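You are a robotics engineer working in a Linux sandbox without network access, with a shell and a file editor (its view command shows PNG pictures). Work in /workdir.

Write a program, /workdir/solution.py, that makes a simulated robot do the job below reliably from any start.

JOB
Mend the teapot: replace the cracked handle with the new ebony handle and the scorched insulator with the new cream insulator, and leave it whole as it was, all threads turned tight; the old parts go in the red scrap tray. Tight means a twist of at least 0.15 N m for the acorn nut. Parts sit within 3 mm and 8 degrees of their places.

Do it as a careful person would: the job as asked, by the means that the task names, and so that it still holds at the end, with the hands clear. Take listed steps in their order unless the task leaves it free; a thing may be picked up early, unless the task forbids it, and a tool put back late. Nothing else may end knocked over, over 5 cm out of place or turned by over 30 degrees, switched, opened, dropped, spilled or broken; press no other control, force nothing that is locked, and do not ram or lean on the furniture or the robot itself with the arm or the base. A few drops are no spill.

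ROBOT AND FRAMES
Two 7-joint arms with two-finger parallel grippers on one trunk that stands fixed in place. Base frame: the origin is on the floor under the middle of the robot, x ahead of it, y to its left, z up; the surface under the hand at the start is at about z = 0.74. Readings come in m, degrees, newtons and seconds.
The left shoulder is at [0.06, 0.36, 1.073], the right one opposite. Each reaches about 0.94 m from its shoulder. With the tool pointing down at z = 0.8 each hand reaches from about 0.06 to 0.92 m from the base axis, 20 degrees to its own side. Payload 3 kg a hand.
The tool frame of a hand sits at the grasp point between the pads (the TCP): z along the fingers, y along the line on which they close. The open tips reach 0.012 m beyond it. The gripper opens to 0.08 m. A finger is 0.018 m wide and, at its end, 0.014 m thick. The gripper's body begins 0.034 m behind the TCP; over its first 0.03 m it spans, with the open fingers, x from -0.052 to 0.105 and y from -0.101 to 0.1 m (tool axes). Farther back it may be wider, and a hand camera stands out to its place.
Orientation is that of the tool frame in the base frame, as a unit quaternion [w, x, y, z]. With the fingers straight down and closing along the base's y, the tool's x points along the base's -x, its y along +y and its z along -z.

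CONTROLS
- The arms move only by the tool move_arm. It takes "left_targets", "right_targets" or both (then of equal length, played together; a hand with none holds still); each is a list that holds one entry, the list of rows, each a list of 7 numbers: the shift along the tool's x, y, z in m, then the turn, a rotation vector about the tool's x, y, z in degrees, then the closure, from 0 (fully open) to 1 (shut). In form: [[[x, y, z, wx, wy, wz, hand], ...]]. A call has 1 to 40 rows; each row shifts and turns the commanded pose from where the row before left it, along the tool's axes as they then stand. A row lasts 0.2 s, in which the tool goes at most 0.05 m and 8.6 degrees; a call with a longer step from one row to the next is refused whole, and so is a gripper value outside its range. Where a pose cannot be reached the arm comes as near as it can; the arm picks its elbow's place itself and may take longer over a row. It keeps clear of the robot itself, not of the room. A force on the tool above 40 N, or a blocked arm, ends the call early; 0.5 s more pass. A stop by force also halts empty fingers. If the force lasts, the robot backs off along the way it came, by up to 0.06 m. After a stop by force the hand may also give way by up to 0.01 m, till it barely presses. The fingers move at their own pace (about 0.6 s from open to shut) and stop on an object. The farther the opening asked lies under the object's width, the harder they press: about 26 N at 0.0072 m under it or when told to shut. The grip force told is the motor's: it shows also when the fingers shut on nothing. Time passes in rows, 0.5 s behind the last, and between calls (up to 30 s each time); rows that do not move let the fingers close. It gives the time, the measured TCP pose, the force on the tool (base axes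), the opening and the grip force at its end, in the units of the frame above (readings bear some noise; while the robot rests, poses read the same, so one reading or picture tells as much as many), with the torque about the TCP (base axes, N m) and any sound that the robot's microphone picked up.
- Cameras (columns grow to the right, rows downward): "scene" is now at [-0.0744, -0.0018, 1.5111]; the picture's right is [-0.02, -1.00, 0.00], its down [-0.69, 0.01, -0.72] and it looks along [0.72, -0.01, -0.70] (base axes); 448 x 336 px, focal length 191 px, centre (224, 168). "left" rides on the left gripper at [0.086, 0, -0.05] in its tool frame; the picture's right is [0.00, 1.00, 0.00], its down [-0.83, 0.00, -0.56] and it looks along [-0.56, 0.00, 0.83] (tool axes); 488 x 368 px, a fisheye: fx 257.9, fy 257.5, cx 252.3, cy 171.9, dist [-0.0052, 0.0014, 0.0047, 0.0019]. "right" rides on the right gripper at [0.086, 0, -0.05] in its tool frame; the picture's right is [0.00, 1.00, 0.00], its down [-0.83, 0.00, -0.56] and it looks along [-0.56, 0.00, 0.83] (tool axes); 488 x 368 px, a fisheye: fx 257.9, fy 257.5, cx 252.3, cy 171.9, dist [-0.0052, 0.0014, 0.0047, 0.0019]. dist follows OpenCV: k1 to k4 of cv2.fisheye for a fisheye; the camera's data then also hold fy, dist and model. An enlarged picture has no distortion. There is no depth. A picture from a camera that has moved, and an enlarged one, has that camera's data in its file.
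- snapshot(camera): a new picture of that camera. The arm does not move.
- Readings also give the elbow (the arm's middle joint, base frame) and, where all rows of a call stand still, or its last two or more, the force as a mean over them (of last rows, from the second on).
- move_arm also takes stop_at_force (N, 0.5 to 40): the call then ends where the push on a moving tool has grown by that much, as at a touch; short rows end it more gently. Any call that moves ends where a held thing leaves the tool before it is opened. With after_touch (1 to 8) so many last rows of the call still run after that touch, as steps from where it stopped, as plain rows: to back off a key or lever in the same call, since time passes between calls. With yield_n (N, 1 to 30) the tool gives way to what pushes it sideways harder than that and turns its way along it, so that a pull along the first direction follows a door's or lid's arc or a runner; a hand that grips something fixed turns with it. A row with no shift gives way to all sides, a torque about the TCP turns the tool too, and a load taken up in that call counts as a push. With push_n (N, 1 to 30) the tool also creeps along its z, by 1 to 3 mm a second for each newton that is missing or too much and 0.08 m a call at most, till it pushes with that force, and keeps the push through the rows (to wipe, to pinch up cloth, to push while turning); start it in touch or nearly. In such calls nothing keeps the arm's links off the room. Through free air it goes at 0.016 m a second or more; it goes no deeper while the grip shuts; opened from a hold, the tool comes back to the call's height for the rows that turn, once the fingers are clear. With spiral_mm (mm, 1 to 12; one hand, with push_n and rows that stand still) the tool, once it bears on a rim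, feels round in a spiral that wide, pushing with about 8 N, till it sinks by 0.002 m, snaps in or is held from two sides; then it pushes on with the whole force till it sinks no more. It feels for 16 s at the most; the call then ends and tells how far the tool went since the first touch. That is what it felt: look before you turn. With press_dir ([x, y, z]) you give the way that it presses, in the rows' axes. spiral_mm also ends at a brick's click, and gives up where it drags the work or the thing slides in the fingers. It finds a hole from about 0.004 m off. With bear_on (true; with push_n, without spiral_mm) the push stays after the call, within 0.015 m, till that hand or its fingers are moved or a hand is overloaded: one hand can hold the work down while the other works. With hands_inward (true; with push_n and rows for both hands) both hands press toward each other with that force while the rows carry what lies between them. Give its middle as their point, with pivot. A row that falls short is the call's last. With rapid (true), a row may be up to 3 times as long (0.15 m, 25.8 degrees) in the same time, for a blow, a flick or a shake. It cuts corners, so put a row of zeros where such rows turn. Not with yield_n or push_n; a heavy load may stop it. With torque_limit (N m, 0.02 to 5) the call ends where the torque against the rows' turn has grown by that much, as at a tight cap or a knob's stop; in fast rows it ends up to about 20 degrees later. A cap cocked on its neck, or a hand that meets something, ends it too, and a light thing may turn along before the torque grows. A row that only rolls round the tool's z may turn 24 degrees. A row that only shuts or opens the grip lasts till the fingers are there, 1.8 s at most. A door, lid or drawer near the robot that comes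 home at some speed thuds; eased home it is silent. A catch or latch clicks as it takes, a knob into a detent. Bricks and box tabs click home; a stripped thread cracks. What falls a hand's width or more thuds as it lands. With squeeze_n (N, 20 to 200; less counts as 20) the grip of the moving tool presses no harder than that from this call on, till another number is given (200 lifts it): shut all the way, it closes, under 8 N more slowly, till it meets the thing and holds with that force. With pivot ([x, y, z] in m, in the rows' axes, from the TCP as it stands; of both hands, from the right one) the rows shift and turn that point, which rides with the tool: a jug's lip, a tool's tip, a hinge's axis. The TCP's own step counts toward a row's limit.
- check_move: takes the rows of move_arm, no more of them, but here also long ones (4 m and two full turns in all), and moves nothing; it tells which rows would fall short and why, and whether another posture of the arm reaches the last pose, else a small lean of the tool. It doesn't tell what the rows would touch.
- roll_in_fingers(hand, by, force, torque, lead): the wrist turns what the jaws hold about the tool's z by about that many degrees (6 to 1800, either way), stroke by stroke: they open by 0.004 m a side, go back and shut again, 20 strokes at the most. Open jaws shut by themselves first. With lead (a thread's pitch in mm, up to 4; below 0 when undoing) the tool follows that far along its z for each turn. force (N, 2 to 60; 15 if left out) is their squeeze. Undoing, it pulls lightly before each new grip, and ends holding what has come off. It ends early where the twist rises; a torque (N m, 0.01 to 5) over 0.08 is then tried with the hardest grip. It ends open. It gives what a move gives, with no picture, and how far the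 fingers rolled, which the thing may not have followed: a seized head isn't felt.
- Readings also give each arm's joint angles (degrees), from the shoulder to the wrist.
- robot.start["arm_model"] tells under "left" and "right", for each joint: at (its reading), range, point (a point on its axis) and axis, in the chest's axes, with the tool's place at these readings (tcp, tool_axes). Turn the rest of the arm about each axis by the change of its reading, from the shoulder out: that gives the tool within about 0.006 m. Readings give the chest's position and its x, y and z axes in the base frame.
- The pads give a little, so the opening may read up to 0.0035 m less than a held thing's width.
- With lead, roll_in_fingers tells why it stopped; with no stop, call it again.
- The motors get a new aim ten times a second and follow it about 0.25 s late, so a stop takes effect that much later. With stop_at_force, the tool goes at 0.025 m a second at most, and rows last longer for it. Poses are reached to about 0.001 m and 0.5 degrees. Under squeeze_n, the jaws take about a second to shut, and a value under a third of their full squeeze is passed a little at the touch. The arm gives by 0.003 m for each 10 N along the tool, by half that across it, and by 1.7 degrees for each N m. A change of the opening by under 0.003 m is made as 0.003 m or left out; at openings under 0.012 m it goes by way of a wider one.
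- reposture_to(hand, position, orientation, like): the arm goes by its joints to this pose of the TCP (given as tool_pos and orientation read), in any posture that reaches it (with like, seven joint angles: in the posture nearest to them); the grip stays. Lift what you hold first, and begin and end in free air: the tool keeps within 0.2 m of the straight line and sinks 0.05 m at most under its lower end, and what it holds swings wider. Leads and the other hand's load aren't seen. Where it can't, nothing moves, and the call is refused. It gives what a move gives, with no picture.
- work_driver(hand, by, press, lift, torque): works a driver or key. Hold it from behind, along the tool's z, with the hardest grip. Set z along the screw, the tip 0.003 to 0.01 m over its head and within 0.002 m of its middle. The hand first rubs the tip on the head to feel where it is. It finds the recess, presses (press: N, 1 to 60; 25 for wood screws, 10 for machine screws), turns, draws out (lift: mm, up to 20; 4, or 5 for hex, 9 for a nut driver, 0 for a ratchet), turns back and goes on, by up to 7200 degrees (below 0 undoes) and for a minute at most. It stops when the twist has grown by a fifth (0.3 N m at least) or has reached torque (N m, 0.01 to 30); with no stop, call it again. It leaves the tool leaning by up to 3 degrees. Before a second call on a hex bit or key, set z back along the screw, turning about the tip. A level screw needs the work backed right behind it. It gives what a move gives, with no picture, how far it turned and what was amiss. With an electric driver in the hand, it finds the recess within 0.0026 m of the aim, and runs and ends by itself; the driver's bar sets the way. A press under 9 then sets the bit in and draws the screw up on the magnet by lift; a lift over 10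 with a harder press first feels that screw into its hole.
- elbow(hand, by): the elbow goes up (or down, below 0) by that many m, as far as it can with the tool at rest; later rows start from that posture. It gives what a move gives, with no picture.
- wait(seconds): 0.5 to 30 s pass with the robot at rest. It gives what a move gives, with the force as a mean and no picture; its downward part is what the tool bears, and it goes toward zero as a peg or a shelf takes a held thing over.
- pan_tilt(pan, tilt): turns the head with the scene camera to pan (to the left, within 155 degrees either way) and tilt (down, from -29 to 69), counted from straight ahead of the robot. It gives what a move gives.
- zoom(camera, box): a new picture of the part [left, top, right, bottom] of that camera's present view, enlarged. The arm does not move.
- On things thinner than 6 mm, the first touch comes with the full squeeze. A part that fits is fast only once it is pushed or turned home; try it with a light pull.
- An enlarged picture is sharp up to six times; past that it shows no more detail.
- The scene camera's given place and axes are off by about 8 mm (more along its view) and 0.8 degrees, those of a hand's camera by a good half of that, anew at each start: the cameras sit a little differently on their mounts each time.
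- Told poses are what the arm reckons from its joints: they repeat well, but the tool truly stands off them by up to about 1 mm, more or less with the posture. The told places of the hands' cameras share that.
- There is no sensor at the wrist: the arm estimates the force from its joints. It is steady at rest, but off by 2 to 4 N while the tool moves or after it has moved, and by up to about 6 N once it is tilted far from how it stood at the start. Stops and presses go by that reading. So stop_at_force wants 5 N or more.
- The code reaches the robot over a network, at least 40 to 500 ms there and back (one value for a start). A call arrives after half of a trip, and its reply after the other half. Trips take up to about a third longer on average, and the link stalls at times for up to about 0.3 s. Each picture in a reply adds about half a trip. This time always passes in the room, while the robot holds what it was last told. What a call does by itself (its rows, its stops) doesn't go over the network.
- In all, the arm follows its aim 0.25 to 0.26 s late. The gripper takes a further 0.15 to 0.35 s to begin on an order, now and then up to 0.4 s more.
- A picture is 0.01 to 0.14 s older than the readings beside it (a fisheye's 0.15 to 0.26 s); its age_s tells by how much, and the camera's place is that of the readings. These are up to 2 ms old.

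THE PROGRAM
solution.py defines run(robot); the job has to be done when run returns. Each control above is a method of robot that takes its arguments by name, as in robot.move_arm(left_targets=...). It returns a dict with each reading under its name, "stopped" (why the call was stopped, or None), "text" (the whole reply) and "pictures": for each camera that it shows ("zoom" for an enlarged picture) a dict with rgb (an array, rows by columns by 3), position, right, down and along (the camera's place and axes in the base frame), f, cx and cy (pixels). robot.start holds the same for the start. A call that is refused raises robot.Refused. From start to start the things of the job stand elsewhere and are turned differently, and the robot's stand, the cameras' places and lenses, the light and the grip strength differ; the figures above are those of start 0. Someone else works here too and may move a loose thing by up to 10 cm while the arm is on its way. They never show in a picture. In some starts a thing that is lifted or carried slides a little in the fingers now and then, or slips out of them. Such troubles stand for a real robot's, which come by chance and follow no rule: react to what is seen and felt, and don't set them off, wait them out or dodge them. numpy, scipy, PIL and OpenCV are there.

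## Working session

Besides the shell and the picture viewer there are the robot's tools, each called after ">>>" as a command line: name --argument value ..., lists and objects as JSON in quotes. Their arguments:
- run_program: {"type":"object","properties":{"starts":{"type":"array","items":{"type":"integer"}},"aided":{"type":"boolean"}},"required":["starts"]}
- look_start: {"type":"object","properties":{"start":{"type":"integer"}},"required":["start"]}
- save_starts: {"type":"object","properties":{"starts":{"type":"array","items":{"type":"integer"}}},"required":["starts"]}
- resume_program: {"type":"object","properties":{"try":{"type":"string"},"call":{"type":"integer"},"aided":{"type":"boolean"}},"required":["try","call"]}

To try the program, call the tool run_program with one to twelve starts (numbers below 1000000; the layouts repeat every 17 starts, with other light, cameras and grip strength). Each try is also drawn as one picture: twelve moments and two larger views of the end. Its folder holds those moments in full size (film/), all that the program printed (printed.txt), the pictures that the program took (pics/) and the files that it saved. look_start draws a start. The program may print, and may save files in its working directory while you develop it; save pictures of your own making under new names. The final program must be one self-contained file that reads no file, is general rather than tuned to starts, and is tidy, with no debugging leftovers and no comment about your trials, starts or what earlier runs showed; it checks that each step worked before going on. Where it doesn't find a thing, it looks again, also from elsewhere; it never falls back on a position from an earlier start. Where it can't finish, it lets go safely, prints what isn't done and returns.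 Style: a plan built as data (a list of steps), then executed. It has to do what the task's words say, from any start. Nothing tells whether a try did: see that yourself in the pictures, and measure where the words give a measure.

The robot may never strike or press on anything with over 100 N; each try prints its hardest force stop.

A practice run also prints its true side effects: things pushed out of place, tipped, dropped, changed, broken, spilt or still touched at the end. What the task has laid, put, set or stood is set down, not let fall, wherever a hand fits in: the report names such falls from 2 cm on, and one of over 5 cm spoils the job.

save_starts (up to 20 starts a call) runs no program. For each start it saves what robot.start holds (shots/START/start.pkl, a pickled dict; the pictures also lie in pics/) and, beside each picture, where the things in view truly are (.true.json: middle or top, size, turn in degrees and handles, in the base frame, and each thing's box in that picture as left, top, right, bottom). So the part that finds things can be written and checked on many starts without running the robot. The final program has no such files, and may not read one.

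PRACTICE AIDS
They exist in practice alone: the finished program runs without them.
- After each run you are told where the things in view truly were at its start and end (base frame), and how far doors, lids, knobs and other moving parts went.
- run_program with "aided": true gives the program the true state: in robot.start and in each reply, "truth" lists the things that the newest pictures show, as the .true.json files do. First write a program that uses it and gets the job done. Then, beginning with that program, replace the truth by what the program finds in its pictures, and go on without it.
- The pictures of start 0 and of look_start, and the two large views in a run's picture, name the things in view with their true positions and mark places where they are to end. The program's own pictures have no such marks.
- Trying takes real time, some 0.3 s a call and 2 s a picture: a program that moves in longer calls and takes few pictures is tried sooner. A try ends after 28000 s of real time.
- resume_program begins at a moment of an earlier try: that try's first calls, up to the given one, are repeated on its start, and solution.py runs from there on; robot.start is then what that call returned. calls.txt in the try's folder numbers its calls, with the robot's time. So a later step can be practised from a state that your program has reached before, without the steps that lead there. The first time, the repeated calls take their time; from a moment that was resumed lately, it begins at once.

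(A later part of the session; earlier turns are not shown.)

```bash
cd /workdir && wc -l src/*.py && cat src/50_plan.py
```

```text
   86 src/00_head.py
  130 src/10_shapes.py
  297 src/20_vision.py
  169 src/30_arm.py
  315 src/40_bench.py
  208 src/45_handling.py
  242 src/48_job.py
   50 src/50_plan.py
 1497 total
# ---------------------------------------------------------------- the plan

PLAN = [
    ("look over the bench", Job.survey),
    ("gauge the left camera", Job.calibrate, "left"),
    ("gauge the right camera", Job.calibrate, "right"),
    ("examine the teapot", Job.examine),
    ("chart the bench", Job.chart),
    ("find the scrap tray", Job.locate, "scrap tray"),
    ("find the new insulator", Job.locate, "new insulator"),
    ("find the ebony handle", Job.locate, "ebony handle"),
    ("stand the teapot where both hands can work", Job.bring_pot),
    ("take off the left nut", Job.take_off_nut, "left"),
    ("take off the right nut", Job.take_off_nut, "right"),
    ("lay the cracked handle in the tray", Job.scrap, "cracked handle"),
    ("lay the scorched insulator in the tray", Job.scrap, "scorched insulator"),
    ("fit the new insulator", Job.fit, "new insulator"),
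    ("fit the ebony handle", Job.fit, "ebony handle"),
    ("turn the left nut on tight", Job.put_on_nut, "left"),
    ("turn the right nut on tight", Job.put_on_nut, "right"),
    ("stand the teapot back in its place", Job.return_pot),
    ("see that the old parts still lie in the tray", Job.check_scrap),
    ("clear the hands", Job.finish),
]
ATTEMPTS = 7


def attempt(job, title, action, *arguments):
    """Does one step, backing off and beginning it again when it goes wrong."""
    for tried in range(ATTEMPTS):
        try:
            if tried:
                job.back_off()
            action(job, *arguments)
            return True
        except (Trouble, job.robot.Refused) as trouble:
            print(f"{title}: {trouble}")
    return False


def run(robot):
    job = Job(robot)
    for index, step in enumerate(PLAN):
        if not attempt(job, *step):
            for retreat in (job.back_off, job.finish):
                with suppress(Trouble, robot.Refused):
                    retreat()
            print("Not done: " + "; ".join(title for title, *_ in PLAN[index:]))
            return
    print("The teapot is mended.")
```

```bash
cd /workdir && cat src/48_job.py
```

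```text
# ---------------------------------------------------------------- the steps

THREAD_TURNS = 6.0
FREE_TURNS = 6.38
TIGHT = 0.15
PLACES_IN_TRAY = {"cracked handle": (0, -0.015, 0), "scorched insulator": (-0.03, 0.026, 0)}


class Job(Handling):
    def spin(self, arm, nut, turns):
        """Turns the nut in the fingers, stroke by stroke, until it is undone by `turns`; on a tight nut they slip."""
        while abs(turns - nut.turns) > 0.01:
            way = np.sign(turns - nut.turns)
            axis = self.pot.pose(nut.seat.p) + (NUT.grip_height + max(nut.turns, 0) * PITCH) * UP
            stroke = min(abs(turns - nut.turns) * 360, 2 * WRIST_PLAY)
            arm.open(0.034)
            arm.roll(arm.angles(arm.pose)[0] - arm.easy_yaw(axis) + way * min(stroke - 36, WRIST_PLAY))
            if np.linalg.norm(arm.pose.p - axis) > 0.0008:
                arm.go(Pose(axis, arm.pose.R))
            arm.shut(NUT.width)
            arm.held = Pose.tool(NUT.grip_height * UP, 0).inverse()
            before = arm.angles(arm.pose)[0]
            arm.roll(-way * stroke, PITCH)
            nut.turns += (arm.angles(arm.pose)[0] - before) / 360

    @contextmanager
    def steadied(self, arm, nut):
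        """Meanwhile this arm holds the end of the handle that is away from the nut."""
        self.watch_pot(arm.other, nut)
        end = self.pot.pose([-np.sign(nut.seat.p[0]) * 0.064, 0, HANDLE_SEAT + 0.006])
        tool = Pose.tool(end, bearing(self.pot.pose.p - end), 60)
        near, far = tool @ Pose(-0.06 * UP), tool @ Pose(-0.16 * UP)
        arm.closure = 0.4
        arm.go(far, near)
        if arm.go(tool, pace=0.005, stop_at_force=12):
            raise Trouble("the fingers met something on their way to the handle's end")
        arm.shut(0.022)
        yield
        arm.open(0.045)
        arm.go(near, far, arm.rest)

    @staticmethod
    def resistance(arm):
        """Turns on in small steps; gives the twist if the nut stands so firm that its flutes force the pads apart."""
        arm.open(0.034)
        arm.roll(-70)
        arm.roll(4)
        arm.shut(NUT.width)
        readings = [(arm.opening, arm.twist)]
        for _ in range(12):
            arm.roll(4.5)
            readings.append((arm.opening, arm.twist))
        openings, twists = np.array(readings).T
        forced = (openings - np.minimum.accumulate(openings)).max() > 0.00045
        return np.sort(twists)[-3:].mean() - twists[0] if forced else 0.0

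    def survey(self):
        self.panorama = self.overview()
        self.spot(self.pot, self.panorama, BENCH_GRID)

    def calibrate(self, side):
        """Learns how the hand's camera sits, by turning the hand over the teapot."""
        arm = self.arms[side]
        views, shape = [self.find(self.pot, [arm])], self.kind_of(self.pot).shape
        for swing in (45, -45, -135):
            over = arm.within_reach(self.pot.pose.p, BENCH + 0.215)
            arm.go(Pose.tool(over, arm.outward(over) + swing * arm.sign), still=2)
            views.append(arm.look(self.pot.pose(0.13 * UP), 0.1))
        seeds = [settle([view], shape, self.pot.pose, [0.016, 0.016, 0.012, 0, 0, 0.06])[0] for view in views]
        pose, share = refine(views, shape, self.pot.pose, [0.01, 0.01, 0, 0.002, 0.002, 0.1],
                             [0.004, 0.004, 0.008, 0.007, 0.007, 0.007], seeds)
        if share < 0.55:
            arm.mount = Mount()
            raise Trouble("the views of the teapot do not agree")
        self.pot.pose = Pose.upright(at_height(pose(0.15 * UP), BENCH), pose.yaw)
        arm.mount.doubt, self.portraits = 0.001, views
        self.map_bench(views)

    def examine(self):
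        """Settles which way the spout points, which insulator is scorched and which nut is on which side."""
        def spout(pose):
            return sum(Outline(view, self.kind_of(self.pot).shape, pose, 3).nearest_edges()[1].mean() for view in self.portraits)

        def scorch(seat):
            points = (self.pot.pose @ seat)(turned([(10, 1), (10, 4)]) / 1000)[None]
            return sum(sample(view.red, view.pixels(points)).clip(0.3, 0.6).sum() for view in self.portraits)

        things = self.things
        self.home = self.pot.pose = max((self.pot.pose, self.pot.pose @ Pose.upright(ORIGIN, 180)), key=spout)
        for names, merit in ((("sound insulator", "scorched insulator"), scorch),
                             (("right nut", "left nut"), lambda seat: self.pot.pose(seat.p)[1])):
            for name, seat in zip(names, sorted((things[name].seat for name in names), key=merit)):
                things[name].seat = seat
        things["ebony handle"].seat, things["new insulator"].seat = things["cracked handle"].seat, things["scorched insulator"].seat

    def chart(self):
        """Learns how the head's camera sits from where it shows the teapot, and takes stock of the bench."""
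        seen = spot(self.panorama, self.kind_of(self.pot), patch(self.home.p, 0.2, 0.2))
        if seen:
            rays = unit(self.panorama[0].camera.inverse()([seen(0.1 * UP), self.home(0.1 * UP)]))
            self.head.error = self.head.error @ Pose(ORIGIN, turn(np.cross(*rays)))
        self.map_bench(self.panorama)
        for name in ("scrap tray", "leaflet", "ebony handle", "new insulator"):
            self.spot(self.things[name], self.panorama, BENCH_GRID)

    def locate(self, name):
        self.find(self.things[name])

    def bring_pot(self):
        self.move_pot(self.work_place([part for part in self.standing() if part.seat and not self.in_tray(part.pose.p)]))

    def keep_pot_handy(self):
        if self.stretch(self.pot.pose) > REACH + 0.012 or abs(self.across()) > 14:
            self.bring_pot()

    def return_pot(self):
        """Stands the teapot where it stood, unless something has come in the way."""
        if self.elbow_room(self.pot)(np.linspace(self.pot.pose.p, self.home.p, 25)).min() > 0.072:
            self.move_pot(self.home)

    def take_off_nut(self, side):
        arm, nut = self.arms[side], self.things[f"{side} nut"]
        if not nut.fitted:
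            self.make_ready(nut, [arm])
            return
        self.keep_pot_handy()
        self.grasp_on_pot(arm, nut)
        if nut.turns < 0.7:
            with self.steadied(arm.other, nut):
                self.spin(arm, nut, 0.8)
        self.spin(arm, nut, max(nut.turns, FREE_TURNS - 0.5))
        self.spin(arm, nut, max(nut.turns, FREE_TURNS))
        for _ in range(10):
            if self.comes_free(arm, nut):
                self.lift_off(arm, nut)
                self.lay_aside(arm)
                return
            self.spin(arm, nut, nut.turns + 0.07)
        raise Trouble(f"the {nut.name} does not come off")

    def is_scrapped(self, thing):
        """Looks whether the whole of a part lies in the tray."""
        self.find(thing)
        return self.in_tray(thing.pose(thing.kind.shape[0].points))

    def scrap(self, name):
        thing, arm = self.things[name], self.nearest(self.tray.pose.p)
        self.find(self.tray, [arm])
        if thing.fitted:
            self.keep_pot_handy()
            self.grasp_on_pot(arm, thing)
            if not self.comes_free(arm, thing):
                raise Trouble(f"the {name} does not come off")
            self.lift_off(arm, thing)
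        self.pick(thing, [arm])
        tray = Pose.upright(self.tray.pose.p, 90 + wrap(self.tray.pose.yaw - 90, 180))
        point = tray(PLACES_IN_TRAY[name])
        yaw = arm.angles(self.facing(arm, point, tray.yaw + (0 if thing.kind.period else 90), Pose.tool(ORIGIN, 0)))[0]
        tool = self.landing(arm, point, yaw)
        self.carry(arm, tool.at_least(OVER_BENCH + 0.02))
        if settle([arm.look(tray.p, 0.12)], TRAY.shape, tray, [0.005, 0.005, 0.001, 0, 0, 0.04])[1] < 0.4:
            raise Trouble("the tray is no longer where it was seen")
        self.set_down(arm, tool)
        if not self.is_scrapped(thing):
            raise Trouble(f"the {name} is not in the tray")

    def check_scrap(self):
        self.find(self.tray)
        for name in PLACES_IN_TRAY:
            if not self.is_scrapped(self.things[name]):
                self.scrap(name)

    def fit(self, name):
        thing = self.things[name]
        if not thing.fitted:
            self.keep_pot_handy()
            arm = self.pick(thing, self.arms.values())
            self.put_on(arm, thing.seat)
            arm.open(thing.kind.width + 0.014)
            arm.go(arm.pose.raised(0.045), pace=SLOW)
        gap = self.gap_under(min(self.arms.values(), key=lambda each: flat(each.pose.p - self.pot.pose.p)), thing)
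        if gap is None:
            thing.lose(self.pot.pose(thing.seat.p))
            raise Trouble(f"the {name} is not on the teapot")
        if gap > 0.0025:
            raise Trouble(f"the {name} stands {gap * 1000:.0f} mm over its seat")

    def start_nut(self, arm, nut):
        """Sets the nut on its stud and turns it about its own axis, as far as the wrist goes, before letting go."""
        nut.turns = THREAD_TURNS
        self.put_on(self.pick(nut, [arm]), nut.perch)
        axis, room = Pose((arm.pose @ arm.held).p), arm.angles(arm.pose)[0] - arm.easy_yaw(arm.pose.p) + WRIST_PLAY
        arm.go(*(axis @ Pose.upright(-angle / 360 * PITCH * UP, -angle) @ axis.inverse() @ arm.pose
                 for angle in np.linspace(0, room, int(room / 7.5) + 2)))
        nut.turns -= room / 360
        arm.open(0.034)
        arm.go(Pose.tool(at_height(self.pot.pose(nut.seat.p), arm.pose.p[2]), arm.angles(arm.pose)[0]), pace=CREEP)

    def put_on_nut(self, side):
        arm, nut = self.arms[side], self.things[f"{side} nut"]
        self.keep_pot_handy()
        if nut.fitted:
            self.grasp_on_pot(arm, nut)
        else:
            self.start_nut(arm, nut)
        self.spin(arm, nut, min(nut.turns, 0.7))
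        with self.steadied(arm.other, nut):
            for _ in range(4):
                self.spin(arm, nut, min(-0.9, nut.turns - 0.5))
                twist = self.resistance(arm)
                if twist >= TIGHT:
                    break
            nut.turns = 0
            arm.open(0.04)
        arm.go(arm.pose.raised(0.03), pace=SLOW)
        if (self.gap_under(arm, nut) or 0) > 0.002 or twist < TIGHT:
            raise Trouble(f"the {nut.name} does not come tight")
        print(f"The {nut.name} holds against {twist:.2f} N m.")

    def finish(self):
        for arm in self.arms.values():
            arm.park()

    def back_off(self):
        """Frees the hands from the work, lays down what they carry and sees whether a lost part is on its seat."""
        for arm in sorted(self.arms.values(), key=lambda each: -each.angles(each.pose)[1]):
            if not arm.load and arm.closure == 1.0:
                arm.open(0.04)
            if arm.angles(arm.pose)[1] > 45:
                arm.go(arm.pose @ Pose(-0.14 * UP), arm.rest)
            elif arm.wound_up and not arm.load:
                arm.park()
            elif arm.pose.p[2] < OVER_POT:
                arm.go(arm.pose.at_least(OVER_POT), pace=SLOW)
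        for arm in self.arms.values():
            if arm.load:
                arm.load.fallen = True
                self.lay_aside(arm)
        for part in self.missing():
            if self.gap_under(self.nearest(part.pose.p), part) is not None:
                part.fitted, part.fallen = True, False
```

```bash
cd /workdir && cat src/45_handling.py
```

```text
# ---------------------------------------------------------------- taking, carrying and putting down

OVER_BENCH = BENCH + 0.055
PECKS = sorted(block(np.arange(-4, 5) * 0.0009, np.arange(-2, 3) * 0.0009, [0]), key=lambda p: np.hypot(p[0], 1.6 * p[1]))[:21]


class Handling(Workbench):
    def carry(self, arm, goal):
        """Takes a load to the goal, gently and close over the bench as far as the teapot allows."""
        arm.other.park()
        first, last = arm.pose.at_least(OVER_BENCH), goal.at_least(OVER_BENCH)
        low, high = sorted((first, last), key=lambda pose: pose.p[2])
        beside = high.p + (low.p - high.p) * min(1, 0.22 / max(flat(low.p - high.p), 1e-6))
        route = [first, *(Pose(at_height(beside, pose.p[2]), high.R) for pose in (first, last)), last]
        bulk = self.pot.pose(POT_BULK[POT_BULK[:, 2] < STUD_TOP])
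        if not all(arm.reaches(pose) and arm.clearance(pose, bulk) > 0.015 for pose in arm.path(route, SLOW)):
            route = [first.at_least(OVER_POT), last.at_least(OVER_POT)]
        arm.go(*route, pace=GENTLE)
        arm.arrive(goal)

    @staticmethod
    def grasp(arm, thing, pose, tool):
        """Comes down round the thing, which is at `pose`, and shuts the fingers on it."""
        arm.closure = 0.45
        arm.go(tool.raised(0.018), pace=SLOW)
        if arm.go(tool, pace=0.005, stop_at_force=10) and arm.pose.p[2] > tool.p[2] + 0.002:
            raise Trouble(f"the fingers met something on their way to the {thing.name}")
        arm.shut(thing.kind.width, 0.009 * bool(thing.tilt))
        arm.held = Pose(arm.pose.inverse()(pose.p) * [1, 0, 1], tool.R.T @ pose.R)

    def take(self, thing, grip):
        """Lifts a thing from the bench, after a last look from close by."""
        arm, pose, kind = grip.arm, grip.pose, thing.kind
        self.failed.append(grip.tool)
        arm.closure = 0.45
        arm.travel(grip.tool.raised(0.045))
        if not thing.tilt:
            view = arm.look(pose.p + 0.01 * UP, 0.09 if kind.period else 0.035)
            pose, _ = settle([view], kind.shape, pose, [0.005, 0.005, 0, 0, 0, 0.05 * bool(kind.period)])
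            if not view.shows(kind, pose):
                raise Trouble(f"the {thing.name} is no longer where it was seen")
        thing.fallen = True
        self.grasp(arm, thing, pose, pose @ grip.pose.inverse() @ grip.tool)
        arm.load, thing.fallen, self.failed = thing, bool(thing.tilt), []
        arm.go(arm.pose.raised(0.02), pace=SLOW)

    @staticmethod
    def tip_over(grip):
        """Rolls a handle from its narrow side on to its face, one fingertip bearing on its edge and drawing it along."""
        arm, tool = grip.arm, grip.tool
        way = tool.R[:, 1] * np.sign(tool.R[:, 1] @ (BENCH_GRID.mean((0, 1)) - tool.p))
        arm.closure = 0.45
        arm.travel(Pose(tool.p - 0.018 * way + 0.03 * UP, tool.R))
        arm.lower(arm.pose.raised(-0.012))
        stroke = np.array([(0, -2.5), (1, -2.5), (15, -5), (30, 0), (30, 20)]) / 1000
        arm.go(*(Pose(arm.pose.p + ahead * way + rise * UP, tool.R) for ahead, rise in stroke), pace=0.004)

    def make_ready(self, thing, arms):
        """Sees to it that a thing stands upright where one of the arms can take it squarely; gives that grip."""
        for _ in range(7):
            self.find(thing)
            grip = not thing.tilt and self.best_grip(thing, arms) or self.best_grip(thing, self.arms.values())
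            if not grip:
                self.move_pot(self.work_place([thing]))
            elif grip.square and grip.arm in arms:
                return grip
            elif thing.kind.period and thing.tilt and grip.arm.clearance(grip.tool, self.obstacles(thing)) > 0.055:
                self.tip_over(grip)
            else:
                self.take(thing, grip)
                self.lay_aside(grip.arm, thing.pose.p, grip.arm if grip.arm in arms else grip.arm.other)
        raise Trouble(f"the {thing.name} cannot be got at")

    def pick(self, thing, arms):
        """Takes a thing from the bench, unless a hand has it already; gives the arm that holds it."""
        if not any(arm.load is thing for arm in arms):
            self.take(thing, self.make_ready(thing, arms))
        return next(arm for arm in arms if arm.load is thing)

    def set_down(self, arm, tool):
        """Lowers the load till it bears, the hand going to the pose `tool`, and lets go of it."""
        thing = arm.load
        self.carry(arm, tool.raised(0.014))
        for _ in range(3):
            if arm.lower(tool) < 0.002:
                break
        else:
            thing.fallen = True
        middle = (arm.pose @ arm.held)(thing.kind.shape[0].points.mean(0))
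        thing.pose = Pose.upright(self.ground(middle), arm.angles(tool)[0])
        arm.open(thing.kind.width + 0.012)
        arm.go(arm.pose.raised(0.04), pace=SLOW)

    def lay_aside(self, arm, near=None, taker=None):
        near = self.pot.pose.p + 0.19 * heading(100 * arm.sign) if near is None else near
        self.set_down(arm, self.free_place(arm, near, taker or arm))

    def grasp_on_pot(self, arm, thing, deeper=0.0):
        """Shuts the fingers on a part that sits on the teapot."""
        self.sight_seat(arm, thing.seat)
        point, hand = self.pot.pose(thing.perch.p), Pose.tool((thing.kind.grip_height - deeper) * UP, 0)
        tool = self.facing(arm, point, self.pot.pose.yaw if thing.kind.period else self.across(), hand)
        arm.go(tool.at_least(OVER_POT))
        try:
            self.grasp(arm, thing, tool @ hand.inverse(), tool)
        finally:
            if arm.opening < EMPTY:
                thing.lose(point)

    def watch_pot(self, arm, thing, rise=0.0, swivel=0.28):
        """Measures the teapot, which may have swivelled about the part in the fingers or risen with it; gives its height."""
        stud, before = Pose(at_height(thing.seat.p, 0)), self.pot.pose
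        view = arm.look(before(at_height(thing.seat.p / 3, 0.12)), 0.08)
        view.blockers += placed(thing.kind.shape, arm.pose @ arm.held)
        shape = placed(self.kind_of(self.pot, thing).shape, stud.inverse())
        pose, share = settle([view], shape, before @ stud, [0.001, 0.001, 0.002 + rise, 0, 0, swivel])
        if share < 0.45:
            raise Trouble("the teapot has shifted")
        self.pot.pose = Pose(at_height(pose.p, (before if rise else pose).p[2]), pose.R) @ stud.inverse()
        return pose.p[2]

    def comes_free(self, arm, thing):
        """Lifts a gripped part a little and watches whether the teapot stays down; if not, lets it down again."""
        start, free = arm.pose, False
        arm.go(start, still=1)
        resting = self.watch_pot(arm, thing)
        arm.go(start.raised(0.004), pace=CREEP, still=1)
        with suppress(Trouble):
            free = self.watch_pot(arm, thing, 0.004, 0.03) < resting + 0.002
        if not free:
            arm.go(start, pace=CREEP)
        return free

    def lift_off(self, arm, thing):
        """Draws a gripped part up off its studs."""
        thing.fitted, arm.load = False, thing
        clear = arm.pose.raised(STUD_TOP - thing.perch.p[2] + 0.004)
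        arm.go(clear, pace=0.005)
        arm.go(clear.raised(0.018))

    @staticmethod
    def check_load(arm):
        """Measures how the load lies between the fingers; the farther it seems to have slid sideways, the more proof is asked."""
        thing, expected = arm.load, arm.pose @ arm.held
        view = arm.look(expected.p + 0.008 * UP, 0.09 if thing.kind.period else 0.028, at_load=True)
        blur, wobble = (0.0017, 0) if thing.kind is NUT else (0.001, 0.15)
        fits = [settle([view], thing.kind.shape, expected, [sideways, 0.0005, 0.008, 0, wobble, 0.01 * bool(thing.kind.period)])
                for sideways in (0.0005, 0.002, 0.008)]
        pose, proof = max(((pose, share - 30 * flat(pose.p - expected.p)) for pose, share in fits), key=lambda fit: fit[1])
        slide, tilt = expected.inverse()(pose.p), np.degrees(np.arccos(min(1, pose.R[:, 2] @ expected.R[:, 2])))
        if proof > 0.55 and (flat(slide) > blur or abs(slide[2]) > 0.002 or tilt > 1.5):
            arm.held = arm.pose.inverse() @ pose
        if proof < 0.38 or tilt > 15:
            raise Trouble(f"the {thing.name} has slid in the fingers")

    def put_on(self, arm, seat):
        """Lowers the load over its studs on to the seat, feeling round if it lands on top of them."""
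        thing, entry = arm.load, STUD_TOP - seat.p[2]

        def seated():
            yaw = self.pot.pose.yaw if thing.kind.period else self.across()
            return self.facing(arm, self.pot.pose(seat.p), yaw, arm.held.inverse())

        def peck(shift):
            aim = Pose(Pose.upright(tool.p, arm.angles(tool)[0])(shift), tool.R)
            arm.go(aim.raised(entry + 0.0025), pace=SLOW, still=1)
            return arm.lower(aim)

        swings = (95, 40) if thing.kind.period else (55, 0)
        self.sight_pot(arm, seated().at_least(OVER_POT), swings, lambda goal: self.carry(arm, goal))
        self.check_load(arm)
        tool = seated()
        arm.go(tool.raised(entry + 0.012))
        if thing.kind is NUT:
            entry = peck([0, 0.004, 0])
        left = next((left for left in map(peck, PECKS) if left < entry - 0.0018), None)
        if left is None:
            raise Trouble(f"the {thing.name} does not go on")
        for force in (10, 18, 28):
            if left > 0.0015 and thing.kind is not NUT:
                left = arm.lower(Pose(at_height(arm.pose.p, tool.p[2]), tool.R), force)
        thing.fitted, arm.load = True, None

    def move_pot(self, place):
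        """Stands the teapot at the place: lifted just clear of the bench if its handle is fast, else slid."""
        if flat(place.p - self.pot.pose.p) < 0.012 and abs(wrap(place.yaw - self.pot.pose.yaw)) < 8:
            return
        arm = min(self.arms.values(), key=lambda each: max(flat(p - each.shoulder) for p in (place.p, self.pot.pose.p)))
        fitted = [part for part in self.things.values() if part.fitted]
        handle = next((part for part in fitted if part.kind.period), None)
        fast = sum(part.kind is NUT and part.turns < 1 for part in fitted) == 2
        self.grasp_on_pot(arm, handle or self.things["sound insulator"], 0.0045)
        hand = arm.pose.inverse() @ self.pot.pose
        tool = Pose(at_height(place.p, self.pot.pose.p[2]), place.R) @ hand.inverse()
        try:
            if fast:
                arm.go(arm.pose.raised(0.007), tool.raised(0.007), pace=SLOW)
            arm.go(tool.raised(-0.002 * fast), pace=CREEP if fast else 0.004)
        finally:
            carried = arm.pose @ hand
            self.pot.pose = Pose.upright(at_height(carried.p, BENCH), carried.yaw)
        arm.open(0.045)
        arm.go(arm.pose.raised(0.06), pace=SLOW)
        self.find(self.pot, [arm])
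        if handle and flat(place.p - self.pot.pose.p) > 0.02:
            raise Trouble("the teapot has not come along")
```

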